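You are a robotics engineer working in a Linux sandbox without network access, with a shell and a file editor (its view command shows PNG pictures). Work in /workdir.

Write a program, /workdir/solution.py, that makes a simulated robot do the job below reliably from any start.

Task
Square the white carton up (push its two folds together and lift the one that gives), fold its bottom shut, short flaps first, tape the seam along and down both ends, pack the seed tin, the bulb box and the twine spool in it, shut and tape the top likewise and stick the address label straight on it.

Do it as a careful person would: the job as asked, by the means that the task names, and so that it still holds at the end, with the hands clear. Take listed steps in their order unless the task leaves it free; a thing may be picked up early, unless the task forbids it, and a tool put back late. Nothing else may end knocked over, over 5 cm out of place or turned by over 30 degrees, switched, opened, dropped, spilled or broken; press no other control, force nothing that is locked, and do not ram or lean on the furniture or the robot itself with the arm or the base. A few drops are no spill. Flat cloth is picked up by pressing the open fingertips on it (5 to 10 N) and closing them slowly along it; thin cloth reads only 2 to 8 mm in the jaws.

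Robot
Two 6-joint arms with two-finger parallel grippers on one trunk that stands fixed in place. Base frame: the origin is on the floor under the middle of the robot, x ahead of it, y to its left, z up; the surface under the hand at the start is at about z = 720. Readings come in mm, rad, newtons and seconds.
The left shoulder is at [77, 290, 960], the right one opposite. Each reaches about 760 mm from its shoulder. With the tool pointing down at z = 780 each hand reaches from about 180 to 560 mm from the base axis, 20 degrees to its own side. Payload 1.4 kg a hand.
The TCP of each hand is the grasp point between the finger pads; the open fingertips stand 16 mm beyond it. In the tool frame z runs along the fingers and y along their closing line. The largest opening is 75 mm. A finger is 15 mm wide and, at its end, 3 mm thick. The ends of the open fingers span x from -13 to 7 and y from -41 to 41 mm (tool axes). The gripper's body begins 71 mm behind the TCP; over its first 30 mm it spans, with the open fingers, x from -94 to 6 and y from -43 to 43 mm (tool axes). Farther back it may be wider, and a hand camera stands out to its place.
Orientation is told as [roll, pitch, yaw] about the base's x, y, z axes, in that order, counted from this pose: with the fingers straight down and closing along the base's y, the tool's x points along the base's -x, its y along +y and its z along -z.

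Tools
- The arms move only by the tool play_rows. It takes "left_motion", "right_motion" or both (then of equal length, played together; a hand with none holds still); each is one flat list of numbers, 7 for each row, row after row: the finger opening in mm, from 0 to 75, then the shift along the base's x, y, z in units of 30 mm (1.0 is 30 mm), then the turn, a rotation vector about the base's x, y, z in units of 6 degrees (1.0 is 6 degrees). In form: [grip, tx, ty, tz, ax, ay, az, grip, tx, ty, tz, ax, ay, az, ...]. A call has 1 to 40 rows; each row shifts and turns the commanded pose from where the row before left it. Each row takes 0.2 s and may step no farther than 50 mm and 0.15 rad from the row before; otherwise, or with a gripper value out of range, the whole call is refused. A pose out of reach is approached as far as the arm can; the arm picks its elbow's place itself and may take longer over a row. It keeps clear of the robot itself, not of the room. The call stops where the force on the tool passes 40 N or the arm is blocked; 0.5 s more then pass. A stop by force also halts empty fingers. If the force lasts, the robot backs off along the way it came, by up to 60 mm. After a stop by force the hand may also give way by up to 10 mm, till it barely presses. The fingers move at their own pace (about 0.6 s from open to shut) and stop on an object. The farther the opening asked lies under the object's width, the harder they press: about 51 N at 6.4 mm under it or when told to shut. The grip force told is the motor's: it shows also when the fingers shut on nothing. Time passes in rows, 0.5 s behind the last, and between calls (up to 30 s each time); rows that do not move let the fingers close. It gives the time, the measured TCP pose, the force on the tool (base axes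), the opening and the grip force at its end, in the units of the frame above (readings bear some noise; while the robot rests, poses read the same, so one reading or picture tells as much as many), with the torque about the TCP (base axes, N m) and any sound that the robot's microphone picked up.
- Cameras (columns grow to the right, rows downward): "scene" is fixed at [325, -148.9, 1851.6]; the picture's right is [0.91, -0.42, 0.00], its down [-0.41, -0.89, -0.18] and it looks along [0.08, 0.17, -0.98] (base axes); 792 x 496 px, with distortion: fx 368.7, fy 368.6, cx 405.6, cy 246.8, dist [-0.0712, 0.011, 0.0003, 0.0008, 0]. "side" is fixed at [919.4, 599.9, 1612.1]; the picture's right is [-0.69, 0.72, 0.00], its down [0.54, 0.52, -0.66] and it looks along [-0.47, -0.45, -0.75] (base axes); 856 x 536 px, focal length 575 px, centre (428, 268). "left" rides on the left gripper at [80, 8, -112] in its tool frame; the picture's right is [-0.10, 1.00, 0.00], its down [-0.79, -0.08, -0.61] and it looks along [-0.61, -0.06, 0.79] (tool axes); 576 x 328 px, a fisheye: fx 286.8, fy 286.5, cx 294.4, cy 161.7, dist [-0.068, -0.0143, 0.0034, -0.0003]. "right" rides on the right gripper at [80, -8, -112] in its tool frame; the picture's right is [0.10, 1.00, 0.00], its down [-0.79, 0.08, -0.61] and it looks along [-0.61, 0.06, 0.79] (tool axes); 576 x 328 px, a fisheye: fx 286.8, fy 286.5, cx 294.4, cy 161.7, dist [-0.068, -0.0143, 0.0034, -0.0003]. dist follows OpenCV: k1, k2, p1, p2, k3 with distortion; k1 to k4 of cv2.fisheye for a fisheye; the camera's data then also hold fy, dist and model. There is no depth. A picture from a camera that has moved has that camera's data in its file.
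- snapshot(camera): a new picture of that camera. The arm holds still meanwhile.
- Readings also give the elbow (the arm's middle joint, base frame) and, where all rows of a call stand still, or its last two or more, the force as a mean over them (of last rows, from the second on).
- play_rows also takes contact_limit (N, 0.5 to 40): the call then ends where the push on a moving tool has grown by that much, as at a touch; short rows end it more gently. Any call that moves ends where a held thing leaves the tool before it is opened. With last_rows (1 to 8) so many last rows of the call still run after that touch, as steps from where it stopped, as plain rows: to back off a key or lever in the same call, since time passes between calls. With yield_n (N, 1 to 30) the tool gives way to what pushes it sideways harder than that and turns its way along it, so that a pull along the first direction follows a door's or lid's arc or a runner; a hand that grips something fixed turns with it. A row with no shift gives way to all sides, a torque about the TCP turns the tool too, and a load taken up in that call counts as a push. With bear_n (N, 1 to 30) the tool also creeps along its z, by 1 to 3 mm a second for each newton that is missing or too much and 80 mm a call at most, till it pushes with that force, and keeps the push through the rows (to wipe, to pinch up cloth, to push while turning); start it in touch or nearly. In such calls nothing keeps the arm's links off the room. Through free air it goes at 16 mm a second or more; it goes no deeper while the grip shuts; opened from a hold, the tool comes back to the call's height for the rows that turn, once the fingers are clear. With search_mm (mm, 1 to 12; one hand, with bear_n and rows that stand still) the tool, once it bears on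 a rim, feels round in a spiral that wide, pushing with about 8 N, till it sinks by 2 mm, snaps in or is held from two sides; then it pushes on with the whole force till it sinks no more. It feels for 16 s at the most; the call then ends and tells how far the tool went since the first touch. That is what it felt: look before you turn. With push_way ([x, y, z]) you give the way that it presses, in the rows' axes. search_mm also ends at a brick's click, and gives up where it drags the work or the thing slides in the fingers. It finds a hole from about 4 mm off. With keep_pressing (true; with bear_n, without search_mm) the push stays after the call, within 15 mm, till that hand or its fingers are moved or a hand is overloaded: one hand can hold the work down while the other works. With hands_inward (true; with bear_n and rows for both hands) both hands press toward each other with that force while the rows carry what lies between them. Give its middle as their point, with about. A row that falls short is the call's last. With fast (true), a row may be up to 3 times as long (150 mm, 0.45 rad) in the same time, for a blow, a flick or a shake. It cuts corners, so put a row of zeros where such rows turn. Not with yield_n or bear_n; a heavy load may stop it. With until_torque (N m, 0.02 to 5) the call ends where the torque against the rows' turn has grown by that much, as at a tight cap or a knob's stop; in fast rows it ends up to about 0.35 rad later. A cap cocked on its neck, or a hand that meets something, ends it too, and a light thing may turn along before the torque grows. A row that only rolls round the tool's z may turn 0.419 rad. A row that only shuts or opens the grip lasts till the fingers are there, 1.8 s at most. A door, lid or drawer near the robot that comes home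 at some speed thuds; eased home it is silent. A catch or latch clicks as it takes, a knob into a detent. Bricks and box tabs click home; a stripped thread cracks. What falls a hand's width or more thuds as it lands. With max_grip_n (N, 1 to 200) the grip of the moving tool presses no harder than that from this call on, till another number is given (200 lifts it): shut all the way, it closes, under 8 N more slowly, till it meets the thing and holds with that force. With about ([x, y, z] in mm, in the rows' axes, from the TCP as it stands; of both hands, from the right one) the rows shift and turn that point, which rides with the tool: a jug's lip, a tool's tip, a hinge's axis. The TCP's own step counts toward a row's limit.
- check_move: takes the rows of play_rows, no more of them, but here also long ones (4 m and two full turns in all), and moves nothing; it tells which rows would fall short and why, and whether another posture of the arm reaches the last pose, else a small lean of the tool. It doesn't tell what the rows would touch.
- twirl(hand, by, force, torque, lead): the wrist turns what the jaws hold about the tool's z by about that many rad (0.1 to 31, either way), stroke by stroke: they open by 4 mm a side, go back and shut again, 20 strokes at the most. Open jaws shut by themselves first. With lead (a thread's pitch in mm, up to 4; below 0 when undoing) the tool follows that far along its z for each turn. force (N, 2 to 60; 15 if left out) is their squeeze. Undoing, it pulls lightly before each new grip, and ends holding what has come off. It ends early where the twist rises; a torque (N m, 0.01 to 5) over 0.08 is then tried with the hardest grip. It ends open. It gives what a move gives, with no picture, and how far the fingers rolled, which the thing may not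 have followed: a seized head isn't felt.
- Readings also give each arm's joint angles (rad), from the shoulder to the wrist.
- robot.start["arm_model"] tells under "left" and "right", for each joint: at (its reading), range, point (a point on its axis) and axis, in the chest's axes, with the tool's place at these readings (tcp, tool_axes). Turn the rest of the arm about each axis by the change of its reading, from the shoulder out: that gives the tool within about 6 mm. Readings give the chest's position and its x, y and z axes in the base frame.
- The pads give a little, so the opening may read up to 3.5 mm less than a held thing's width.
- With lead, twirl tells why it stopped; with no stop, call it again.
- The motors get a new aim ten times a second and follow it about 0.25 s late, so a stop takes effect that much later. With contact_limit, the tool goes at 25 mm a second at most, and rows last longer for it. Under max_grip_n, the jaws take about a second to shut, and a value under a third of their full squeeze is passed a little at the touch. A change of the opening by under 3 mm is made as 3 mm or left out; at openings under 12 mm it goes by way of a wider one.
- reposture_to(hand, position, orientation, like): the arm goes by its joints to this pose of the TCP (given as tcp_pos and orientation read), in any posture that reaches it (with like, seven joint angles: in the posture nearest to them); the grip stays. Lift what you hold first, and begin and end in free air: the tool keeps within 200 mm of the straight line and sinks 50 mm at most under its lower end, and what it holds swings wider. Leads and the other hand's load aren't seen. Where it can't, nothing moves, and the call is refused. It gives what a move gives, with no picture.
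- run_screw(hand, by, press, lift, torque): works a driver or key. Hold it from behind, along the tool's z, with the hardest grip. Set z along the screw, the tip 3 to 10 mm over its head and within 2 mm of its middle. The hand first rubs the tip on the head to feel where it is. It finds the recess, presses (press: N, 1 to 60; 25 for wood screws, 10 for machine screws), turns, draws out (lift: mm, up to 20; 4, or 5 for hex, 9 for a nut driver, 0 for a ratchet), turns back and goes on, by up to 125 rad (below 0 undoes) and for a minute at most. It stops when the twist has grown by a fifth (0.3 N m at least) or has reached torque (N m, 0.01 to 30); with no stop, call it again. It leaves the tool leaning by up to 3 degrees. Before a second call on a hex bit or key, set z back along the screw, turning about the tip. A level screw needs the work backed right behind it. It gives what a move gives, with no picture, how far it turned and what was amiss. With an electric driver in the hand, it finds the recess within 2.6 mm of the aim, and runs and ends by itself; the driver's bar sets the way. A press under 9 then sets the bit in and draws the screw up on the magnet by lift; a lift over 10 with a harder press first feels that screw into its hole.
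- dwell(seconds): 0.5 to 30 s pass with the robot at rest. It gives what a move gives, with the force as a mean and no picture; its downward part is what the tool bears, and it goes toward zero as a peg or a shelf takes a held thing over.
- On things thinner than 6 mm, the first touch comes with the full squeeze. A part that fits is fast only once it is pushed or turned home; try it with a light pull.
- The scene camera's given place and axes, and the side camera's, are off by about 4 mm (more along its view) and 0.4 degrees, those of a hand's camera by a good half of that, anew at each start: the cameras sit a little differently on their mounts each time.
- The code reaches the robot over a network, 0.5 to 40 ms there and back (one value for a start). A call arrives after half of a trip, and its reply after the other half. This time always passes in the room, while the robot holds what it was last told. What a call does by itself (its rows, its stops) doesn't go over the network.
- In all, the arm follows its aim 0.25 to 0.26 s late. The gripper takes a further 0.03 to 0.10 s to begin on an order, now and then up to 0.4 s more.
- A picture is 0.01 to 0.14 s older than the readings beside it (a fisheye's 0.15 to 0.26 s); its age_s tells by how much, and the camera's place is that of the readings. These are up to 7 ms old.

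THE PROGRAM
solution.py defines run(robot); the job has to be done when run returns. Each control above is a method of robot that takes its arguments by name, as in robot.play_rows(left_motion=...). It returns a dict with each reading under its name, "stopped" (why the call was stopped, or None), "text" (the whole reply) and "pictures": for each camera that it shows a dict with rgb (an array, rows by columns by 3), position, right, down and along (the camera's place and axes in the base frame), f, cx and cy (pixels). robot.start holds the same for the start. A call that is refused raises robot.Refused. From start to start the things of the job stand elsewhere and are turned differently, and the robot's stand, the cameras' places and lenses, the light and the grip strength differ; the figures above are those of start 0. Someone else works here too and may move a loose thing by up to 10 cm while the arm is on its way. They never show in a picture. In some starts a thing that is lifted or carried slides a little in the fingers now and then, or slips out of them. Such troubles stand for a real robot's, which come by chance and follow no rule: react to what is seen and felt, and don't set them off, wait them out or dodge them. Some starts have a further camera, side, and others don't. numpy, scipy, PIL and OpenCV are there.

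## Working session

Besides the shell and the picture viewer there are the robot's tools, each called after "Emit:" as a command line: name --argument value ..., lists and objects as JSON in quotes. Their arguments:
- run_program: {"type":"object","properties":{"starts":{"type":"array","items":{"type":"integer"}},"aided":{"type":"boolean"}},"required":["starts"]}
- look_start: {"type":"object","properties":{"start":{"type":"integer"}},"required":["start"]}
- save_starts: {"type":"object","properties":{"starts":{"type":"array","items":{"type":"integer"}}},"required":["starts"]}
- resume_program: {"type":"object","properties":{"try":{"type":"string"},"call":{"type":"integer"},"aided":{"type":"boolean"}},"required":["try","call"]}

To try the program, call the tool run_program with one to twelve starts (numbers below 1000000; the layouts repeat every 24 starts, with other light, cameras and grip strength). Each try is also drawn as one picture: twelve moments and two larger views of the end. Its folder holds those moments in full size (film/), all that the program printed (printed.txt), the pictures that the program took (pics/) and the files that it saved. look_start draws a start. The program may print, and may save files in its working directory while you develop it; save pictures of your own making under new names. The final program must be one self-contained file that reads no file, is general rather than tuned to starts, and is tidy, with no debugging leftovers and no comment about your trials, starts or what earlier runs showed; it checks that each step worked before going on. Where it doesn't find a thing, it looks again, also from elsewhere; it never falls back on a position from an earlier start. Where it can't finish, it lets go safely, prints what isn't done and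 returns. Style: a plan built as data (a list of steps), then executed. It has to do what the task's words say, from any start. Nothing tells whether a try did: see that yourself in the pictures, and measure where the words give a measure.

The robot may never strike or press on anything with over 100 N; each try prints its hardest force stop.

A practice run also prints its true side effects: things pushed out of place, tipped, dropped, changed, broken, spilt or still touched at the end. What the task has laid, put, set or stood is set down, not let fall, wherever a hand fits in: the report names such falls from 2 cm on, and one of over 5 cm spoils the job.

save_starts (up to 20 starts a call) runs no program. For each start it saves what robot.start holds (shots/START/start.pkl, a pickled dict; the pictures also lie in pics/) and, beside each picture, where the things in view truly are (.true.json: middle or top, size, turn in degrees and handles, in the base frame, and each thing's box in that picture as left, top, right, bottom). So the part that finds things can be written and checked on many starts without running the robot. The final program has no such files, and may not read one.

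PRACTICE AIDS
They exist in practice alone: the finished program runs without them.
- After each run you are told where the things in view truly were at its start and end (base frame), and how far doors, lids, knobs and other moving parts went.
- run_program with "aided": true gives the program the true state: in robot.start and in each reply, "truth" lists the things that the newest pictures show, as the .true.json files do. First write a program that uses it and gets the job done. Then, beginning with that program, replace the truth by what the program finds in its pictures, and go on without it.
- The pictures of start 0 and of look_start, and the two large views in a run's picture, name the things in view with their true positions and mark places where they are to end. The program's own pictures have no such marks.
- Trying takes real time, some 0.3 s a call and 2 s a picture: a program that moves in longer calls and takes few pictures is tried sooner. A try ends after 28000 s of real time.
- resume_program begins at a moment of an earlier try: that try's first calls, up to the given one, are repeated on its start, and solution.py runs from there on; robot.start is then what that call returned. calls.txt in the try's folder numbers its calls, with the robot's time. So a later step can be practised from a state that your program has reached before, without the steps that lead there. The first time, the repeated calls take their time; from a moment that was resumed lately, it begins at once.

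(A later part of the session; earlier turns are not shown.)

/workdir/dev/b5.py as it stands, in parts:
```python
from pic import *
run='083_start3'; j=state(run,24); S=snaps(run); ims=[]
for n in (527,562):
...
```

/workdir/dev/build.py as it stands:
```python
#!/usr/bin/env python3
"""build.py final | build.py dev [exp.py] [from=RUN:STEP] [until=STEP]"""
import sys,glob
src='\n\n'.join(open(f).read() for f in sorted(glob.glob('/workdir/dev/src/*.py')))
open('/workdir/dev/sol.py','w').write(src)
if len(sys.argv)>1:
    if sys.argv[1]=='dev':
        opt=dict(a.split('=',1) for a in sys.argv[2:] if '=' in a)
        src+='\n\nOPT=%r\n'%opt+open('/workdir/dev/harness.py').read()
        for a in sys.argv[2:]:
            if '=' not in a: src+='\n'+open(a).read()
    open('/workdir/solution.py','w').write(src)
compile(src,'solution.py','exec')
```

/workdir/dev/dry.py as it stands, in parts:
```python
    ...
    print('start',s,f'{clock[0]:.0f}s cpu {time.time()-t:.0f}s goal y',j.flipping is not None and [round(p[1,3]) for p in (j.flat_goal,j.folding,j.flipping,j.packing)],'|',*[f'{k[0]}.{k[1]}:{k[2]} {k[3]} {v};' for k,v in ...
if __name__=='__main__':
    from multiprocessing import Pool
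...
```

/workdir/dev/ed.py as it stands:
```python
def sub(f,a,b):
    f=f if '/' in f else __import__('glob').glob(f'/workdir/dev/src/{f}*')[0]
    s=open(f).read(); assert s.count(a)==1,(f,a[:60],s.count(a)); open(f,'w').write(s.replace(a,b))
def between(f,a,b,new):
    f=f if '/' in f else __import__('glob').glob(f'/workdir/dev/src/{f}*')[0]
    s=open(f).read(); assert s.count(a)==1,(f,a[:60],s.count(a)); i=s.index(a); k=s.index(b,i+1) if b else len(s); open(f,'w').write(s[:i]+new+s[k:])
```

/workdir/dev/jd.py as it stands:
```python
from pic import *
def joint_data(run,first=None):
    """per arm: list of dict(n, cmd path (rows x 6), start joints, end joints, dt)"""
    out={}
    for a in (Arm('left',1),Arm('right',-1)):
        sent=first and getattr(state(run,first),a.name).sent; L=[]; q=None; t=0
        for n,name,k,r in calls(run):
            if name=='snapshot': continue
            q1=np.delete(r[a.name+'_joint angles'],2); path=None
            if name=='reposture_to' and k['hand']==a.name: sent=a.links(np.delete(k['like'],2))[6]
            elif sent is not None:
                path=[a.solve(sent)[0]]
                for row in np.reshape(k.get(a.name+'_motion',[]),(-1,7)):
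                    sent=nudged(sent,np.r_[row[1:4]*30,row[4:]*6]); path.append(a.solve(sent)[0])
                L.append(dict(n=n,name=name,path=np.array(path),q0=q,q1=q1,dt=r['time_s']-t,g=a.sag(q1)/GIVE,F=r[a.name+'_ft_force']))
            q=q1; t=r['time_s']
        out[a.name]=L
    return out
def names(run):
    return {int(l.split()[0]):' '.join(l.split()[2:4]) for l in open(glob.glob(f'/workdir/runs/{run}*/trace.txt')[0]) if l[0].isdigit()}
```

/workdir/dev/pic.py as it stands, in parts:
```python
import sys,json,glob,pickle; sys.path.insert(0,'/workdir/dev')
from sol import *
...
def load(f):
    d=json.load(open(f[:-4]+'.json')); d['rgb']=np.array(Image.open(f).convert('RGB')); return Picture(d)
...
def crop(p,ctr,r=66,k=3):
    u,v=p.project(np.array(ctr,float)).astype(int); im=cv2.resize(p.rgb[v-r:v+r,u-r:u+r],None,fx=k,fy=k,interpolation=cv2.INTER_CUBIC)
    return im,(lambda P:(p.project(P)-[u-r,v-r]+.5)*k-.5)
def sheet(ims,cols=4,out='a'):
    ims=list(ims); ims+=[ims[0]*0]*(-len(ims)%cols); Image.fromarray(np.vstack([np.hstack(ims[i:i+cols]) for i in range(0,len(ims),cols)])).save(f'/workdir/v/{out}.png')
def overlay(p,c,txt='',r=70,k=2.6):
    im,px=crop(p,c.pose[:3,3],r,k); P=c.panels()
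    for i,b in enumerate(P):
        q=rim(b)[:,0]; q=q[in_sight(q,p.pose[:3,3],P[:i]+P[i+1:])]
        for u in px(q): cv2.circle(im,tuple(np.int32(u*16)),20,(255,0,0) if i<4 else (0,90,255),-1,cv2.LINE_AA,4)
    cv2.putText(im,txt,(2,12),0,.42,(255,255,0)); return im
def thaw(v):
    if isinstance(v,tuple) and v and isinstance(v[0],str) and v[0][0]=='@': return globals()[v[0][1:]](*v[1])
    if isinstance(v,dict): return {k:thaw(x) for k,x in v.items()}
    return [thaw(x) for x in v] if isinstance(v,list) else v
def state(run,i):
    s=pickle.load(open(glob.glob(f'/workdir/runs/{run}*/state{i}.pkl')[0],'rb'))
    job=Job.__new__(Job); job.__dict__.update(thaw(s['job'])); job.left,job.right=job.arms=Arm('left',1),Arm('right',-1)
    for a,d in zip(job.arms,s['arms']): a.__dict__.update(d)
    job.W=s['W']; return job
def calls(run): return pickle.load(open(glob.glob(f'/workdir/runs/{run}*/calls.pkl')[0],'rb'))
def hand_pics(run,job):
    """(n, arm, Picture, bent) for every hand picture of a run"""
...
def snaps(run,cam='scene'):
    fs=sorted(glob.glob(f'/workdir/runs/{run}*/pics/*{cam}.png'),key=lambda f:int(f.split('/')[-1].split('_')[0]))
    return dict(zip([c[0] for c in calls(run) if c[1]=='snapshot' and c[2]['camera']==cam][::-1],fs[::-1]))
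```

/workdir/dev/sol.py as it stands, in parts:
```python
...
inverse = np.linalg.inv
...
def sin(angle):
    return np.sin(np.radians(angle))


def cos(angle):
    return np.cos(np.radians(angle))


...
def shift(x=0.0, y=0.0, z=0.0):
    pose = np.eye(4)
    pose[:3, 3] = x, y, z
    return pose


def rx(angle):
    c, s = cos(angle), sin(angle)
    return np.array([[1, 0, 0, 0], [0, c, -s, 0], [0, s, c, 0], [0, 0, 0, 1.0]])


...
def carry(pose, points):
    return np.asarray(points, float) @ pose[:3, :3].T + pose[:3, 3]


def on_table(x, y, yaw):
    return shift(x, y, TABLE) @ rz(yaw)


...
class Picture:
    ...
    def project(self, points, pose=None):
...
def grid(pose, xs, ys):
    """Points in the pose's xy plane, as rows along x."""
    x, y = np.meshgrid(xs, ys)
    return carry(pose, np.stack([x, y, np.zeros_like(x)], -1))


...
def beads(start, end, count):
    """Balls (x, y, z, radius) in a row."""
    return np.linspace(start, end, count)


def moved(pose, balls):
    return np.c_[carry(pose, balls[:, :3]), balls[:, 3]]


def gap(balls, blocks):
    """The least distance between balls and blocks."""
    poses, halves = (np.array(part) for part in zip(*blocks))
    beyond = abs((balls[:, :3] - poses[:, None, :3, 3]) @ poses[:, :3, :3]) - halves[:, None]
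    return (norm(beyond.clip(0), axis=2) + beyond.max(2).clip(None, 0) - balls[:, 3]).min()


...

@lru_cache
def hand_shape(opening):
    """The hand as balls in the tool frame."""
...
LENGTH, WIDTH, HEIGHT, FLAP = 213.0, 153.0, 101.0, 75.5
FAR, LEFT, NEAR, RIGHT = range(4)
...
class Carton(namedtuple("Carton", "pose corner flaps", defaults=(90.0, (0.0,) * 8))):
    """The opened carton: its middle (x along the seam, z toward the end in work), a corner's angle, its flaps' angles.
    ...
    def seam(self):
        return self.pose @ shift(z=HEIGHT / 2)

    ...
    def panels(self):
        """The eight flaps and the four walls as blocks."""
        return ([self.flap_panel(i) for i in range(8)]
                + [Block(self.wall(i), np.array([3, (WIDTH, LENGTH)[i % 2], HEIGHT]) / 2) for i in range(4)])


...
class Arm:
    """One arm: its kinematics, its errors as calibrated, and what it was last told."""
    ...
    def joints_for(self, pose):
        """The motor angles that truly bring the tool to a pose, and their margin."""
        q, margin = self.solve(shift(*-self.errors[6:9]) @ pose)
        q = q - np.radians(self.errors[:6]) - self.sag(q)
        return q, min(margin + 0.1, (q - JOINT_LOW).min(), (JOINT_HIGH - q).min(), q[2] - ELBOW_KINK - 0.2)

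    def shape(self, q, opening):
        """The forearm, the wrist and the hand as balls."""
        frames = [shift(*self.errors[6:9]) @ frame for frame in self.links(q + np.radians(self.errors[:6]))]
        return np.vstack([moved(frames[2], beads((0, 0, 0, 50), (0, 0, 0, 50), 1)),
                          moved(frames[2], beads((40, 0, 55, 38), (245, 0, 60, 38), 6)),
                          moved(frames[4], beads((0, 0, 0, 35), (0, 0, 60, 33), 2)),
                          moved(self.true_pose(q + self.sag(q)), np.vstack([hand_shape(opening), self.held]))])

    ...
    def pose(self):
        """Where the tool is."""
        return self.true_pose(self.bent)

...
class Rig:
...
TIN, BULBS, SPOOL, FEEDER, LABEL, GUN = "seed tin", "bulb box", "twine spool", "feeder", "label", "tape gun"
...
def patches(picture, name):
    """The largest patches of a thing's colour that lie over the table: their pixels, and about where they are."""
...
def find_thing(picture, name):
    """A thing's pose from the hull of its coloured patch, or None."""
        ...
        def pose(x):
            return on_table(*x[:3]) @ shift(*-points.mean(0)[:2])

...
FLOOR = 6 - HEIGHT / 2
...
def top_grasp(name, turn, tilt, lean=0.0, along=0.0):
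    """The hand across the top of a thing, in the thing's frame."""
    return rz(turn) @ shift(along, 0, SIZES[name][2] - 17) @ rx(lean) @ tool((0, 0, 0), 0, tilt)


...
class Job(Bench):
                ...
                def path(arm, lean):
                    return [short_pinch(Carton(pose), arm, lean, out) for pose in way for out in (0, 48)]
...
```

```bash
cd /workdir && cat > dev/b4.py <<'E'
from pic import *
ims=[]
for run,st in (('083_start3',14),('083_start3',24),('083_start9',14),('083_start13',14),('083_start22',14)):
    j=state(run,st); n=pickle.load(open(f'/workdir/runs/{run}/state{st}.pkl','rb'))['n']
    H=[h for h in hand_pics(run,j) if n-8<h[0]<n]
    for (k,a,p,b,w),side in zip(H,(FAR,NEAR)):
        wall=j.carton.wall(side); u,v=p.project(carry(wall,[0,0,20])).astype(int); r=50
        im,px=crop(p,carry(wall,[0,0,20]),r,2.4)
        for q in px(carry(wall,[(2,y,HEIGHT/2-d) for y in (-24,0,24) for d in (0,10,20,30,40,50,60,100)])): cv2.circle(im,tuple(np.int32(q)),1,(0,0,255),-1)
        im=np.ascontiguousarray(im[::-1,::-1]); cv2.putText(im,f'{run[4:]} {st} {side}',(2,12),0,.42,(255,255,0)); ims.append(im)
sheet(ims[0::2]+ims[1::2],5)
E
cd dev && python3 b4.py
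```

```text
(no output)
```

View /workdir/v/a.png

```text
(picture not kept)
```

```bash
cd /workdir && cat > dev/b5.py <<'E'
from pic import *
run='083_start3'; j=state(run,24); S=snaps(run); ims=[]
for n in (527,562):
    p=load(S[n]); im,px=crop(p,j.carton.seam[:3,3],50,4)
    for q in px(grid(j.carton.seam,np.arange(-100,101,20),(-30,30)).reshape(-1,3)): cv2.circle(im,tuple(np.int32(q)),1,(0,0,255),-1)
    ims.append(im)
p=load(S[226]); im,px=crop(p,[500,466,750],66,3); ims.append(cv2.resize(im,(400,400)))
for n in (226,227,229,231,242): 
    if n in S: print(n,find_thing(load(S[n]),GUN) is not None,find_thing.last,[len(a) for a,b in patches(load(S[n]),GUN)])
sheet(ims,3)
E
cd dev && python3 b5.py; ./tr 083_start3 523 562 | cut -c1-100 | tr '\n' ';'; grep -n "^\[5[456]" ../runs/083_start3/log.txt | cut -c1-100
```

```text
226 False 3.5 [636]
242 True 3.4667366623692644 [641]
524 first_strip 7 r [441 -36 929] lag[-2 -1 -2] w75;525 first_strip 8 r [437 -37 888] lag[2 0 4] w75;526 first_strip 9 r [439 -35 824] lag[0 -1 0] w34;529 first_strip 13 l [504 35 867] lag[0 -1 5] w22; ['heard: rip'];530 first_strip 14 l [509 34 830] lag[-5 1 -6] w22; ['heard: rip, rip, rip'];531 run_out 3 l [555 91 829] lag[6 5 -5] w22;532 run_out 4 l [577 112 818] lag[-1 0 8] w22;533 run_out 5 l [577 112 798] lag[-1 0 8] w22; ['heard: rip'];534 run_out 6 l [574 109 799] lag[-2 -1 7] w22; ['heard: rip, snap, rip'];535 run_out 7 l [575 108 754] lag[-3 0 3] w22; ['heard: snap'];536 run_out 9 l [580 107 772] lag[-8 1 -12] w22;537 run_out 10 l [603 139 886] lag[-3 -2 6] w22;538 first_strip 16 r [435 -36 866] lag[4 -1 4] w34;539 whole_strip 4 r [501 -59 861] lag[-1 -2 -2] w0;540 touch 2 r [505 -63 824] lag[-4 2 0] w0;542 whole_strip 7 l [399 -75 878] lag[-1 1 4] w22; ['heard: rip'];543 whole_strip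 8 l [410 -58 762] lag[2 -2 5] w22; ['heard: snap, rip'];544 whole_strip 9 l [407 -55 799] lag[6 -5 13] w22;545 whole_strip 10 l [408 -58 822] lag[2 -4 8] w22;546 whole_strip 11 l [441 -37 833] lag[-5 2 -3] w22;547 whole_strip 12 l [439 -36 830] lag[-3 1 -6] w22;548 whole_strip 13 l [462 -14 831] lag[-1 5 -7] w22; ['heard: snap, rip, rip, rip, rip, rip'];549 run_out 3 l [559 93 829] lag[5 4 -5] w22;550 run_out 4 l [580 113 818] lag[-1 0 8] w22;551 run_out 5 l [579 113 801] lag[0 0 5] w22; ['heard: rip'];552 run_out 6 l [574 109 798] lag[1 -1 8] w22; ['heard: rip, snap, rip'];553 run_out 7 l [575 107 754] lag[0 1 3] w22; ['heard: snap'];554 run_out 9 l [580 107 769] lag[-5 1 -9] w22;555 run_out 10 l [605 138 887] lag[-2 0 5] w22;556 whole_strip 15 r [502 -62 872] lag[-2 1 2] w0;557 set_down 2 l [466 493 794] lag[1 -1 4] w22;558 set_down 3 l [465 494 744] lag[2 -1 3] w22;559 set_down 5 l [468 492 733] lag[0 0 -2] w22;560 set_down 6 l [471 496 797] lag[-3 -3 1] w50;561 tape 10 l [222 529 991] lag[-3 0 1] w50 r [209 -538 999] lag[-3 -4 -2] w0;94:[540 1270s] touch -0.4
95:[541 1270s] carton [496.  22.] 46.0 c 90 [90 90 90 90] [22] | 
96:[562 1337s] carton [494.  20.] 45.0 c 94 [90 90 90 90] [26] | 
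97:[562 1337s] taped 0.76
98:[563 1340s] == step 24 stick the label on
99:[564 1340s] carton [494.  20.] 45.0 c 94 [90 90 90 90] [27] | 
100:[565 1340s] see [ 652. -384.] -28 | address label [ 650. -387.  795.] y-118.0
```

View /workdir/v/a.png

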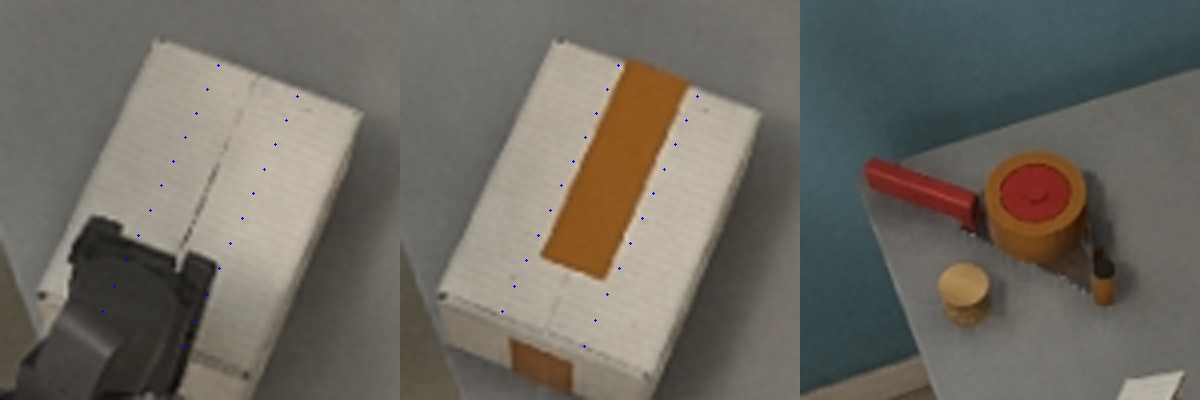

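```bash
cd /workdir && cat > dev/b6.py <<'E'
from pic import *
import re
for a in sys.argv[1:]:
    run,st=a.split(':'); st=int(st)
    j=state(run,st); n0=pickle.load(open(glob.glob(f'/workdir/runs/{run}/state{st}.pkl')[0],'rb'))['n']
    fits=pickle.load(open(f'/workdir/runs/{run}/fits.pkl','rb')); heard=''; out=[]; on=False
    for l in open(f'/workdir/runs/{run}/trace.txt'):
        if 'heard' in l: heard=''.join(w[0] for w in re.findall('rip|snap',l)).replace('s','S'); continue
        m=re.match(r'(\d+) \S+ (\w+) (\d+) l \[(.*?)\] lag\[(.*?)\]',l)
        if m and n0<int(m[1])<n0+110 and m[2] in('whole_strip','run_out','first_strip','roll_on'):
            c=thaw([f for f in fits if f['n']<int(m[1]) and f['found']][-1]['found'])
            p=carry(inverse(c.seam),np.array(m[4].split(),float))+[0,-3,11]
            if m[2]=='whole_strip': on=True
            if on: out.append(f'{p[0]:.0f},{p[1]:.0f},{p[2]:.0f}{heard}')
        heard=''
    print(a,' '.join(out))
E
cd dev && python3 b6.py 083_start3:13 083_start9:13 083_start13:13 083_start22:13 083_start3:23
```

```text
083_start3:13 -134,3,60 -115,4,-52 -115,4,-10r -120,1,12 -82,-5,24 -84,-6,22r -56,-4,22r 91,-1,20rrrr 122,-1,16 125,-1,-10 117,1,-14r 117,1,-58 120,0,-44S 161,-4,84
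083_start9:13 -136,-5,68 -113,1,-50 -112,3,-10rr -120,1,14 -79,-2,16 -81,-2,12r -49,-2,12r 98,-2,10rrrr 124,-2,12 122,-2,-8 112,1,-8r 112,-2,-50r 118,2,-54S 162,-8,86
083_start13:13 -139,3,64 -115,7,-50 -114,6,-10r -121,3,16 -84,1,18 -84,-0,14r -55,3,14r 98,2,14rrrr 122,-1,12 118,2,-8 112,3,-8r 111,0,-52r 116,2,-48S 161,-5,88
083_start22:13 -136,4,64 -116,8,-56 -114,2,-4r -119,-0,16 -82,1,14r -83,0,12r -51,2,12r 97,0,10rrrr 124,-1,12 120,1,-10 115,2,-8r 114,1,-56r 120,2,-52S 160,-6,88
083_start3:23 -137,-1,66 -118,3,-50r -118,7,-13Sr -119,4,10 -81,-5,21 -82,-3,18 -50,-4,19 95,1,17Srrrrr 124,-0,6 123,0,-11 116,1,-14r 116,-1,-58rSr 119,-5,-43S 159,-1,75
```

```bash
cd /workdir && for s in 0 3 9 10 13 22; do echo "-- $s $(dev/lg 083_start$s 10 11 | grep -v == | tail -1 | cut -c1-70)"; grep "tuck_short_flaps" runs/083_start$s/trace.txt | awk '$4!=p{if(l)print l} {p=$4;l=$0} END{print l}' | sed -n 2,6p | sed 's/^\([0-9]*\) [0-9]*s tuck_short_flaps/\1/; s/ w[0-9]*//g' | dev/sq | tr '\n' ';'; echo; dev/lg 083_start$s 11 12 | grep "lb=" | head -1; done; dev/tr 083_start0 206 212 | cut -c1-100
```

```text
-- 0 [189] [478 20] 51.0 c 88 [59 -4 66 1] [65] | [478 28 891] y-129.0
193 17 r [434 -31 887] lag[2 5 3];194 18 l [499 65 906] lag[-1 -8 2];202 19 l [497 59 907] lag[1 -2 2];203 20 l [495 57 895] lag[1 -1 -2];204 22 r [367 -115 945] lag[-2 0 -4];
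[205] [458 -13] 51.4 c 90 [86 -7 86 6] [44] | bw=92 [456 0 891] y-128.0 lb=92 lw=88 rb=64 rw=88
-- 3 [170] [483 23] 48.2 c 86 [58 -1 59 -2] [77] | [486 25 891] y-132.0
174 17 r [439 -23 889] lag[1 2 1];175 18 l [507 68 905] lag[-2 -7 4];179 19 l [504 62 907] lag[1 -1 2];181 20 l [503 61 890] lag[0 -2 3];182 22 r [365 -102 945] lag[-1 -3 -4];
[183] [479 21] 49.1 c 89 [89 0 86 -2] [48] | bw=93 [483 24 891] y-131.0 lb=95 lw=87 rb=94 rw=87
-- 9 [183] [492 24] 46.9 c 86 [67 0 55 -3] [63] | [496 26 891] y-133.0
187 17 r [448 -20 889] lag[1 1 1];188 18 l [522 68 908] lag[-7 -7 0];190 19 l [517 64 909] lag[-2 -3 0];192 20 l [514 63 890] lag[-2 -3 2];193 22 r [374 -97 945] lag[-3 -5 -4];
[194] [492 24] 46.9 c 86 [86 0 86 -3] [27] | bw=93 [495 25 891] y-133.0 lb=94 lw=87 rb=94 rw=87
-- 10 [204] [480 120] 63.5 c 87 [60 -1 66 -2] [62] | [485 124 891] y-116.0
209 17 r [450 62 885] lag[0 5 5];210 18 l [491 167 906] lag[1 -5 3];216 19 l [491 161 908] lag[1 1 1];218 20 l [491 160 893] lag[0 -1 0];219 22 r [401 -33 943] lag[-3 -2 -2];
[220] [480 120] 63.5 c 87 [86 -1 86 -2] [32] | bw=93 [480 113 891] y-115.0 lb=95 lw=87 rb=86 rw=87
-- 13 [164] [493 19] 48.6 c 86 [56 -1 55 -1] [85] | [496 23 891] y-132.0
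168 17 r [451 -28 889] lag[0 2 1];169 18 l [514 63 903] lag[0 -6 5];175 19 l [512 60 907] lag[1 -2 1];177 20 l [511 59 892] lag[0 -3 1];178 22 r [378 -111 942] lag[-2 -1 0];
[179] [492 17] 49.1 c 88 [86 -2 86 0] [43] | bw=93 [495 23 891] y-131.0 lb=94 lw=87 rb=94 rw=87
-- 22 [167] [490 24] 51.0 c 88 [59 -6 61 2] [64] | [489 30 891] y-129.0
171 17 r [448 -25 888] lag[1 4 2];172 18 l [510 68 903] lag[2 -7 6];178 19 l [510 62 907] lag[1 0 1];180 20 l [510 59 893] lag[-1 0 0];181 22 r [381 -110 943] lag[-4 0 -1];
[182] [487 20] 52.5 c 88 [89 -7 86 4] [35] | bw=92 [484 28 891] y-127.0 lb=93 lw=88 rb=93 rw=88
206 roll_flap 8 r [442 -146 954] lag[4 6 8] w40
207 roll_flap 9 r [487 -93 939] lag[1 4 -1] w40
208 roll_flap 10 r [488 -90 943] lag[0 1 -5] w3
```

```bash
cd /workdir && cat > dev/b7.py <<'E'
from pic import *
ims=[]
for a in sys.argv[1:]:
    run,n=a.split(':'); n=int(n); f=[f for f in pickle.load(open(glob.glob(f'/workdir/runs/{run}/fits.pkl')[0],'rb')) if f['n']==n][0]
    p=load(snaps(run+'/')[n]); c=thaw(f['found']) or thaw(f['guesses'])[0]
    ims.append((crop(p,c.pose[:3,3]+[0,0,30],70,2.2)[0],overlay(p,c,a,70,2.2)))
sheet([i[0] for i in ims]+[i[1] for i in ims],len(ims))
E
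cd dev && sed -i "s#runs/{run}\*/#runs/{run}/#g" pic.py jd.py && sed -i 's#runs/$1\*/#runs/$1/#' lg tr && python3 b7.py 083_start0:191 083_start0:205 083_start10:220 083_start3:183
```

```text
(no output)
```

View /workdir/v/a.png

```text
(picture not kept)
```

```bash
cd /workdir && dev/lg 083_start13 16 | cut -c1-120; grep -A1 "lower_into" runs/083_start13/trace.txt | grep -v "^--" | dev/sq | cut -c1-170; echo; grep -A1 "lower_into" runs/083_start3/trace.txt | grep -v "^--" | sed 's/address label.*y-118.0//; s/inside//' | dev/sq | cut -c1-150 | awk '/lower_into/{k=$4; l=$0; next} {if(k!=p && o)print o; o=l" "$0; p=k} END{print o}' | sed 's/ [0-9]*s lower_into//'
```

```text
[293] == 16
[294] [475 5] 86.0 c 90 [0 1 1 0] [77] | [476 6 728] y-94.0
[302] [453 -25] 108.0 c 91 [-1 1 2 0] [79] | [453 -23 728] y-72.0
[303] see [360 -526] 47 | seed tin [364 -525 734] y-133.0
[333] == 17
[334] [458 -26] 110.5 c 90 [-2 1 2 0] [82] | [458 -24 728] y-70.0
[335] see [349 -638] -15 | bulb box [351 -639 740] y168.0
[364] STOP stopped in row 5 (right hand): the held thing left the tool
[366] TROUBLE stopped in row 5 (right hand): the held thing left the tool; the commanded pose is now the ['pack_box:1780
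[374] [455 -29] 109.6 c 90 [-2 -1 3 0] [78] | 
[381] TROUBLE the bulb box is not to be seen ['pack_box:1775', 'see:1104', 'search:1080']
[396] TROUBLE the bulb box is not to be seen ['pack_box:1775', 'see:1104', 'search:1080']
[403] EXC Failed(Failed('the bulb box is not to be seen')) ['attempt:1869']
314 792s lower_into 6 r [446 -1 931] lag[-1 1 3] w56
 # 0 inside [453 -23 728] y-72.0 address label [557 -392 795] y-79.0 bulb box [351 -639 740] y168.0 seed tin [440 7 937] y108.0 t1 twine spool [378 388 740] y134.0
317 795s lower_into 7 r [446 -1 931] lag[0 1 3] w56
 # 1 inside [453 -23 728] y-72.0 address label [557 -392 795] y-79.0 bulb box [351 -639 740] y168.0 seed tin [441 7 936] y108.0 twine spool [378 388 740] y134.0
320 797s lower_into 7 r [446 -1 933] lag[-1 1 1] w56
 # 2 inside [453 -23 728] y-72.0 address label [557 -392 795] y-79.0 bulb box [351 -639 740] y168.0 seed tin [440 7 938] y108.0 twine spool [378 388 740] y134.0
323 802s lower_into 8 r [478 11 756] lag[4 1 1] w56
 # 3 inside [453 -23 728] y-72.0 address label [557 -392 795] y-79.0 bulb box [351 -639 740] y168.0 seed tin [473 21 762] y109.0 t18 twine spool [378 388 740] y134.0
325 803s lower_into 10 r [474 7 743] lag[8 4 4] w56
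 # 4 inside [453 -23 728] y-72.0 address label [557 -392 795] y-79.0 bulb box [351 -639 740] y168.0 seed tin [469 18 749] y109.0 t18 twine spool [378 388 740] y134.0
327 805s lower_into 11 r [474 8 743] lag[8 4 4] w65
 # 5 inside [453 -23 728] y-72.0 address label [557 -392 795] y-79.0 bulb box [351 -639 740] y168.0 seed tin [471 18 741] y109.0 twine spool [378 388 740] y134.0
329 809s lower_into 12 r [449 4 943] lag[-4 -4 -9] w65
 # 6 inside [458 -24 728] y-70.0 address label [557 -392 795] y-79.0 bulb box [351 -639 740] y168.0 seed tin [475 19 741] y112.0 twine spool [378 388 740] y134.0
331 813s lower_into 13 r [212 -551 998] lag[1 -4 1] w65
 # 7 inside [458 -24 728] y-70.0 address label [557 -392 795] y-79.0 bulb box [351 -639 740] y168.0 seed tin [475 19 741] y112.0 twine spool [378 388 740] y134.0
344 839s lower_into 6 r [460 -32 948] lag[5 1 2] w54
 # 8 inside [458 -24 728] y-70.0 address label [557 -392 795] y-79.0 bulb box [447 -8 949] y112.0 t8 seed tin [475 19 741] y112.0 twine spool [378 388 740] y134.0
347 841s lower_into 7 r [466 -29 948] lag[-1 -2 2] w54
 # 9 inside [458 -24 728] y-70.0 address label [557 -392 795] y-79.0 bulb box [455 -6 949] y111.0 t8 seed tin [475 19 741] y112.0 twine spool [378 388 740] y134.0
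350 843s lower_into 7 r [466 -31 952] lag[-1 0 -2] w54
 # 10 inside [458 -24 728] y-70.0 address label [557 -392 795] y-79.0 bulb box [455 -8 951] y111.0 t8 seed tin [475 19 741] y112.0 twine spool [378 388 740] y134.0
353 845s lower_into 7 r [462 -36 942] lag[4 5 8] w54
 # 11 inside [458 -24 728] y-70.0 address label [557 -392 795] y-79.0 bulb box [450 -12 943] y111.0 t7 seed tin [475 19 741] y112.0 twine spool [378 388 740] y134.0
356 847s lower_into 7 r [462 -36 943] lag[3 5 7] w54
 # 12 inside [458 -24 728] y-70.0 address label [557 -392 795] y-79.0 bulb box [450 -12 943] y111.0 t7 seed tin [475 19 741] y112.0 twine spool [378 388 740] y134.0
358 851s lower_into 8 r [446 -37 773] lag[-6 -4 -10] w54
 # 13 inside [458 -24 728] y-70.0 address label [557 -392 795] y-79.0 bulb box [436 -13 776] y111.0 t4 seed tin [475 18 741] y111.0 t2 twine spool [378 388 740] y134.0
360 853s lower_into 10 r [447 -37 771] lag[-6 -3 -18] w54
 # 14 inside [458 -24 728] y-70.0 address label [557 -392 795] y-79.0 bulb box [437 -13 775] y110.0 t5 seed tin [475 18 741] y111.0 t4 twine spool [378 388 740] y134.0
362 854s lower_into 11 r [445 -39 759] lag[-4 -2 -6] w64
 # 15 inside [458 -24 728] y-70.0 address label [557 -392 795] y-79.0 bulb box [435 -14 767] y112.0 t20 seed tin [478 19 741] y113.0 t4 twine spool [378 388 740] y134.0

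333 6 r [445 -9 933] lag[-2 -2 0] w56  # 1 [445 -19 728] y-72.0 bulb box [476 -473 740] y-84.0 seed tin [435 11 938] y-69.0 t1 twine spool [430 381 740] y-47.0
339 7 r [441 -10 933] lag[2 -1 1] w56  # 3 [445 -19 728] y-72.0 bulb box [476 -473 740] y-84.0 seed tin [432 8 936] y-71.0 twine spool [430 381 740] y-47.0
342 8 r [479 1 757] lag[2 0 0] w56  # 4 [445 -19 728] y-72.0 bulb box [476 -473 740] y-84.0 seed tin [472 17 760] y-71.0 t18 twine spool [430 381 740] y-47.0
344 10 r [477 -3 745] lag[4 3 2] w56  # 5 [445 -19 728] y-72.0 bulb box [476 -473 740] y-84.0 seed tin [470 15 749] y-71.0 t17 twine spool [430 381 740] y-47.0
346 11 r [479 -1 744] lag[2 2 3] w65  # 6 [445 -19 728] y-72.0 bulb box [476 -473 740] y-84.0 seed tin [471 14 741] y-71.0 t4 twine spool [430 381 740] y-47.0
348 12 r [448 -7 936] lag[-4 -4 -2] w65  # 7 [446 -19 728] y-72.0 bulb box [476 -473 740] y-84.0 seed tin [471 14 741] y-71.0 t4 twine spool [430 381 740] y-47.0
350 13 r [206 -537 998] lag[0 -5 -1] w65  # 8 [446 -19 728] y-72.0 bulb box [476 -473 740] y-84.0 seed tin [471 14 741] y-71.0 t4 twine spool [430 381 740] y-47.0
366 6 r [440 7 945] lag[-2 -1 1] w54  # 9 [446 -19 728] y-72.0 bulb box [433 19 939] y108.0 t3 seed tin [471 14 741] y-71.0 t4 twine spool [430 381 740] y-47.0
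372 7 r [438 4 944] lag[0 2 2] w54  # 11 [446 -19 728] y-72.0 bulb box [431 17 936] y108.0 t3 seed tin [471 14 741] y-71.0 t4 twine spool [430 381 740] y-47.0
375 8 r [421 0 768] lag[-4 0 -5] w54  # 12 [446 -19 728] y-72.0 bulb box [415 12 761] y108.0 t5 seed tin [472 14 741] y-72.0 t4 twine spool [430 381 740] y-47.0
377 10 r [428 4 763] lag[-12 -4 -10] w54  # 13 [446 -19 729] y-72.0 bulb box [424 16 758] y108.0 t3 seed tin [481 16 741] y-72.0 t4 twine spool [430 381 740] y-47.0
379 11 r [428 4 763] lag[-12 -4 -10] w63  # 14 ft=-3 [446 -19 728] y-72.0 bulb box [424 15 747] y107.0 seed tin [481 16 741] y-72.0 t4 twine spool [430 381 740] y-47.0
381 12 r [441 9 950] lag[-4 -3 -4] w63  # 15 [445 -19 728] y-72.0 bulb box [419 13 747] y104.0 seed tin [481 16 741] y-73.0 t4 twine spool [430 381 740] y-47.0
383 13 r [207 -536 996] lag[-1 -6 1] w63  # 16 [445 -19 728] y-72.0 bulb box [419 13 747] y104.0 seed tin [481 16 741] y-73.0 t4 twine spool [430 381 740] y-47.0
408 6 l [455 -24 952] lag[0 3 0] w51  # 17 [484 18 728] y-136.0 bulb box [501 57 747] y40.0 seed tin [531 2 741] y-137.0 t4 twine spool [452 -29 946] y-108.0 t15
411 8 l [455 -22 772] lag[0 1 -7] w51  # 18 [484 18 728] y-136.0 bulb box [501 57 747] y40.0 seed tin [531 2 741] y-137.0 t4 twine spool [454 -24 768] y-107.0 t11
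413 10 l [456 -25 765] lag[-1 4 -11] w51  # 19 ft=-2 [484 18 728] y-136.0 bulb box [501 57 747] y40.0 seed tin [534 2 741] y-136.0 t4 twine spool [456 -27 763] y-106.0 t20
415 11 l [463 -25 761] lag[-8 4 -7] w60  # 20 ft=-3 [484 18 729] y-136.0 bulb box [501 57 748] y40.0 t1 seed tin [534 2 741] y-136.0 t4 twine spool [457 -32 758] y-102.0 t30
417 12 l [454 -23 946] lag[1 2 6] w60  # 21 [484 18 728] y-136.0 bulb box [501 57 747] y40.0 seed tin [534 2 741] y-136.0 t4 twine spool [457 -32 757] y-102.0 t29
419 13 l [221 527 991] lag[-1 2 2] w60  # 22 [484 18 728] y-136.0 bulb box [501 57 747] y40.0 seed tin [534 2 741] y-136.0 t4 twine spool [457 -32 757] y-102.0 t29
```

```bash
cd /workdir && python3 - <<'E'
from PIL import Image
import numpy as np
fs=['083_start13/v/004','083_start13/v/014','083_start13/v/015','083_start3/v/013','083_start3/v/019','083_start3/v/022']
import glob
ims=[np.array(Image.open(glob.glob(f'/workdir/runs/{f}_*side.png')[0]).crop((70,40,330,300)).resize((400,400),Image.BICUBIC)) for f in fs]
Image.fromarray(np.vstack([np.hstack(ims[:3]),np.hstack(ims[3:])])).save('v/a.png')
E
```

```text
(no output)
```

View /workdir/v/a.png

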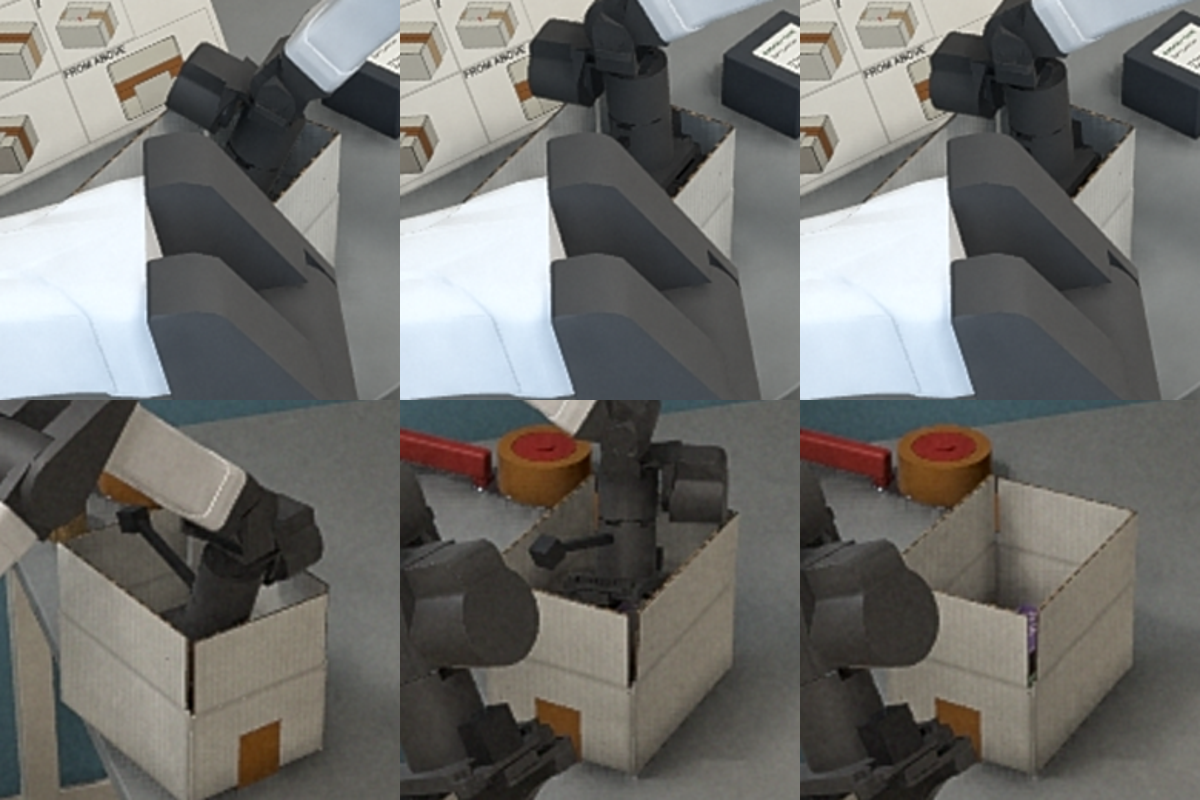

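```bash
cd /workdir && cat > dev/b8.py <<'E'
from jd import *
N='FLNRflnr1234'
for run,st,ns in (('083_start3',17,(344,377)),('083_start3',19,(413,)),('083_start13',17,(325,360))):
    j=state(run,st); C={c[0]:c for c in calls(run)}
    for n in ns:
        a=j.left if st==19 else j.right; r=C[n][3]; q=np.delete(r[a.name+'_joint angles'],2); B=a.shape(q,r[a.name+'_width'])
        print(run,n,[(nm,min((round(gap(B[sl],[p])),N[i]) for i,p in enumerate(j.carton.panels()) if not 4<=i<8)) for nm,sl in (('j5',slice(7,8)),('j5b',slice(8,9)),('j6',slice(9,12)),('cam',slice(12,20)),('body',slice(20,50)),('fing',slice(50,None)))])
# loads: least squares of the joint residual on the vertical jacobian
for s in (3,9,13,22,0,10):
    run=f'083_start{s}'; D=joint_data(run); nm=names(run); out=[]
    for name,L in D.items():
        for d in L:
            k=nm.get(d['n'],'')
            if d['name']=='play_rows' and len(d['path'])>1 and k in('close_on 14','set_down 6','lower_into 12'):
                w=[c for c in calls(run) if c[0]==d['n']][0][3][name+'_width']
                if k!='close_on 14' or w>30: out.append(f"{name[0]}{d['n']} {k[:3]} w{w:.0f} Fz{d['F'][2]:.1f}")
    print(s,'; '.join(out))
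E
cd dev && python3 b8.py; grep -h "close_on 14" ../runs/083_start{3,9,13,22,0,10}/trace.txt | grep -v w22 | ./sq | cut -d' ' -f1,5- | tr '\n' ';'
```

```text
083_start3 344 [('j5', (15, 'N')), ('j5b', (20, 'R')), ('j6', (11, 'N')), ('cam', (16, 'F')), ('body', (1, 'N')), ('fing', (9, '4'))]
083_start3 377 [('j5', (14, 'N')), ('j5b', (5, 'R')), ('j6', (8, 'N')), ('cam', (29, 'F')), ('body', (9, 'N')), ('fing', (15, '2'))]
083_start3 413 [('j5', (25, 'F')), ('j5b', (10, 'R')), ('j6', (21, 'F')), ('cam', (18, 'N')), ('body', (26, '4')), ('fing', (20, '4'))]
083_start13 325 [('j5', (-4, 'N')), ('j5b', (10, 'R')), ('j6', (-6, 'N')), ('cam', (27, 'F')), ('body', (5, '3')), ('fing', (9, '4'))]
083_start13 360 [('j5', (48, 'N')), ('j5b', (27, 'R')), ('j6', (18, 'N')), ('cam', (16, 'F')), ('body', (-1, 'N')), ('fing', (19, 'L'))]
3 l83 set w50 Fz-2.7; l289 set w50 Fz-2.8; l407 clo w51 Fz-2.9; l417 low w60 Fz-2.7; l560 set w50 Fz-3.1; l622 set w50 Fz-3.0; r332 clo w56 Fz-2.4; r348 low w65 Fz-2.4; r364 clo w54 Fz-3.9; r381 low w63 Fz-2.1
9 l94 set w50 Fz-2.4; l284 set w50 Fz-2.5; l401 clo w51 Fz-2.0; l408 set w75 Fz-2.4; l430 clo w51 Fz-2.8; l438 set w75 Fz-1.6; l449 clo w51 Fz-2.9; l457 set w75 Fz-2.7; r331 clo w56 Fz-4.0; r342 low w65 Fz-2.2; r366 clo w55 Fz-2.9; r379 low w64 Fz-1.6
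13 l80 set w50 Fz-3.6; l268 set w50 Fz-3.0; r313 clo w56 Fz-2.2; r329 low w65 Fz-1.9; r343 clo w54 Fz-3.8
22 l83 set w50 Fz-2.5; l272 set w50 Fz-2.8; l395 clo w51 Fz-2.9; l403 set w75 Fz-2.8; l420 clo w51 Fz-3.2; l428 set w75 Fz-1.8; l441 clo w51 Fz-1.8; l449 set w75 Fz-2.4; r317 clo w56 Fz-3.5; r328 low w65 Fz-1.9; r346 clo w54 Fz-3.8; r367 low w63 Fz-1.8
0 l107 set w50 Fz-2.0; l310 set w50 Fz-1.3; l337 set w50 Fz-2.3; l359 set w50 Fz-1.9; r81 clo w56 Fz-4.1; r85 set w75 Fz-2.7
10 l105 set w50 Fz-2.1; l305 set w50 Fz-2.8; l334 set w50 Fz-2.2; l364 set w50 Fz-2.8; r78 clo w54 Fz-5.2; r82 set w75 Fz-2.6
332 r [475 -333 796] lag[-2 -3 0] w56;364 r [481 -459 806] lag[-2 -1 2] w54;407 l [430 385 809] lag[-3 -3 -1] w51;331 r [462 -364 796] lag[-2 -1 0] w56;366 r [480 -459 812] lag[-4 -1 -4] w55;401 l [492 551 813] lag[-6 -3 -5] w51;430 l [491 557 809] lag[-1 -1 -1] w51;449 l [493 554 808] lag[-4 -2 0] w51;313 r [366 -517 798] lag[-2 1 -2] w56;343 r [370 -645 806] lag[-2 2 2] w54;317 r [420 -312 795] lag[-6 -1 1] w56;346 r [407 -464 805] lag[-4 1 3] w54;395 l [445 419 810] lag[-4 -3 -2] w51;420 l [442 415 809] lag[-4 -2 -1] w51;441 l [446 417 809] lag[-6 -2 -1] w51;81 r [488 -243 792] lag[1 1 4] w56;78 r [533 -476 806] lag[-1 1 2] w54;
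```

```bash
cd /workdir && cat > /tmp/e.py <<'E'
import sys; sys.path.insert(0,'/workdir/dev')
from ed import *
sub('20','''        return np.vstack([moved(frames[2], beads((0, 0, 0, 50), (0, 0, 0, 50), 1)),
                          moved(frames[2], beads((40, 0, 55, 38), (245, 0, 60, 38), 6)),
                          moved(frames[4], beads((0, 0, 0, 35), (0, 0, 60, 33), 2)),
''','''        return np.vstack([moved(frames[2], FOREARM_SHAPE), moved(frames[4], WRIST_SHAPE),
''')
sub('15','''@lru_cache
def hand_shape''','''FOREARM_SHAPE = np.vstack([(0, 0, 0, 50), beads((40, 0, 55, 38), (245, 0, 60, 38), 6)])
WRIST_SHAPE = np.array([(0, 0, 0, 35), (0, 0, 60, 33), *((24 * cos(a), 24 * sin(a), 85, 9) for a in range(0, 360, 30))])


@lru_cache
def hand_shape''')
E
python3 /tmp/e.py; python3 dev/build.py; cat > dev/s11.py <<'E'
from pic import *
N='FLNRflnr1234'
PARTS=(('j5',slice(7,21)),('j6',slice(21,24)),('cam',slice(24,32)),('body',slice(32,62)),('fing',slice(62,None)))
def rep(a,q,w,c):
    B=a.shape(q,w); return ' '.join('%s %d%s'%(nm,*min((round(gap(B[sl],[p])),N[i]) for i,p in enumerate(c.panels()) if not 4<=i<8)) for nm,sl in PARTS)
if __name__=='__main__':
  for run,st,ns in (('083_start3',17,(377,)),('083_start3',19,(413,))):
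    j=state(run,st); C={c[0]:c for c in calls(run)}
    for n in ns:
        a=j.left if st==19 else j.right; r=C[n][3]; print(n,rep(a,np.delete(r[a.name+'_joint angles'],2),54,j.carton))
  R=Arm('right',-1); L=Arm('left',1)
  for place in ((450,-20,36),(450,-20,48),(430,-20,44),(440,-50,36),(440,0,50),(430,0,65)):
    c=Carton(shift(z=HEIGHT/2)@on_table(*place),90,(0,)*4+(90,)*4); P=[p for i,p in enumerate(c.panels()) if not 4<=i<8]
    print(place)
    for name,side in ((TIN,1),(TIN,-1),(BULBS,1),(BULBS,-1)):
      out=[]
      for tilt in (-6,0,4,8,12):
        def hand(s,up,across,lean): return c.pose@shift(s,across,FLOOR+up+28*abs(sin(lean)))@rx(lean)@top_grasp(name,0,tilt)
        g,s=max((round(gap(R.shape(R.joints_for(hand(s,0,side*38,side*16))[0],64),P)),s) for s in range(-30,40,2))
        out.append(f't{tilt}: s{s} g{g} m{100*R.joints_for(hand(s,0,side*38,side*16))[1]:.0f}/{100*R.joints_for(hand(s,185,0,0))[1]:.0f}')
      print('  ',name[:4],side,' | '.join(out))
E
cd dev && python3 s11.py
```

```text
377 j5 2R j6 8N cam 29F body 9N fing 152
413 j5 2R j6 21F cam 18N body 264 fing 194
(450, -20, 36)
   seed 1 t-6: s-24 g-8 m14/-47 | t0: s6 g4 m4/-56 | t4: s10 g5 m32/-37 | t8: s18 g4 m46/-22 | t12: s26 g3 m57/-11
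   seed -1 t-6: s-22 g-8 m10/-50 | t0: s6 g4 m5/-56 | t4: s10 g5 m33/-37 | t8: s18 g4 m46/-22 | t12: s26 g3 m57/-11
   bulb 1 t-6: s12 g1 m-41/-112 | t0: s4 g6 m7/-61 | t4: s10 g5 m30/-45 | t8: s18 g4 m44/-31 | t12: s26 g3 m56/-16
   bulb -1 t-6: s16 g1 m-47/-118 | t0: s4 g6 m8/-61 | t4: s10 g5 m31/-45 | t8: s18 g4 m45/-31 | t12: s26 g3 m56/-16
(450, -20, 48)
   seed 1 t-6: s-28 g-9 m10/-40 | t0: s14 g0 m-11/-67 | t4: s10 g5 m22/-35 | t8: s18 g4 m37/-22 | t12: s26 g3 m50/-11
   seed -1 t-6: s-8 g-4 m-11/-70 | t0: s4 g6 m27/-52 | t4: s10 g5 m43/-35 | t8: s18 g4 m55/-22 | t12: s26 g3 m65/-11
   bulb 1 t-6: s28 g-3 m-75/-135 | t0: s16 g6 m-15/-78 | t4: s10 g5 m18/-44 | t8: s18 g4 m35/-30 | t12: s26 g3 m47/-15
   bulb -1 t-6: s-6 g7 m-11/-81 | t0: s4 g6 m26/-60 | t4: s10 g5 m43/-44 | t8: s18 g4 m54/-30 | t12: s26 g3 m64/-15
(430, -20, 44)
   seed 1 t-6: s12 g-8 m-18/-77 | t0: s8 g1 m27/-34 | t4: s10 g5 m48/-13 | t8: s18 g4 m59/-11 | t12: s26 g3 m69/10
   seed -1 t-6: s2 g-3 m-3/-61 | t0: s4 g5 m44/-28 | t4: s10 g5 m57/-13 | t8: s18 g4 m67/-11 | t12: s26 g3 m76/10
   bulb 1 t-6: s6 g2 m-11/-76 | t0: s4 g6 m31/-36 | t4: s10 g5 m46/-21 | t8: s18 g4 m57/-11 | t12: s26 g3 m67/-11
   bulb -1 t-6: s-6 g5 m17/-57 | t0: s4 g6 m43/-36 | t4: s10 g5 m56/-21 | t8: s18 g4 m66/-11 | t12: s26 g3 m75/-11
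(440, -50, 36)
   seed 1 t-6: s2 g-4 m9/-48 | t0: s8 g2 m43/-21 | t4: s10 g5 m60/-11 | t8: s18 g4 m70/4 | t12: s26 g3 m79/20
   seed -1 t-6: s2 g-3 m16/-48 | t0: s6 g3 m49/-18 | t4: s10 g5 m63/-11 | t8: s18 g4 m73/4 | t12: s26 g3 m81/20
   bulb 1 t-6: s-4 g3 m20/-47 | t0: s4 g6 m43/-24 | t4: s10 g5 m56/-13 | t8: s18 g4 m68/-11 | t12: s26 g3 m77/13
   bulb -1 t-6: s-6 g4 m27/-44 | t0: s4 g6 m48/-24 | t4: s10 g5 m60/-13 | t8: s18 g4 m72/-11 | t12: s26 g3 m80/13
(440, 0, 50)
   seed 1 t-6: s-28 g-9 m-2/-46 | t0: s14 g0 m-15/-73 | t4: s10 g5 m14/-42 | t8: s18 g4 m32/-28 | t12: s26 g3 m45/-13
   seed -1 t-6: s-8 g-5 m-11/-76 | t0: s4 g6 m18/-58 | t4: s10 g5 m38/-42 | t8: s18 g4 m50/-28 | t12: s26 g3 m61/-13
   bulb 1 t-6: s38 g-6 m-98/-159 | t0: s28 g3 m-39/-103 | t4: s10 g5 m10/-50 | t8: s18 g4 m29/-36 | t12: s26 g3 m43/-21
   bulb -1 t-6: s8 g5 m-27/-109 | t0: s4 g6 m17/-66 | t4: s10 g5 m37/-50 | t8: s18 g4 m49/-36 | t12: s26 g3 m60/-21
(430, 0, 65)
   seed 1 t-6: s-28 g-9 m9/-29 | t0: s4 g-3 m-11/-41 | t4: s10 g4 m19/-26 | t8: s18 g4 m34/-13 | t12: s26 g3 m46/-11
   seed -1 t-6: s-2 g0 m18/-66 | t0: s4 g6 m47/-41 | t4: s10 g5 m59/-26 | t8: s18 g4 m68/-13 | t12: s26 g3 m76/-11
   bulb 1 t-6: s6 g-4 m-37/-85 | t0: s8 g6 m-11/-54 | t4: s10 g5 m14/-34 | t8: s18 g4 m30/-22 | t12: s26 g3 m43/-11
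   bulb -1 t-6: s-8 g7 m28/-65 | t0: s4 g6 m47/-49 | t4: s10 g5 m59/-34 | t8: s18 g4 m68/-22 | t12: s26 g3 m76/-11
```

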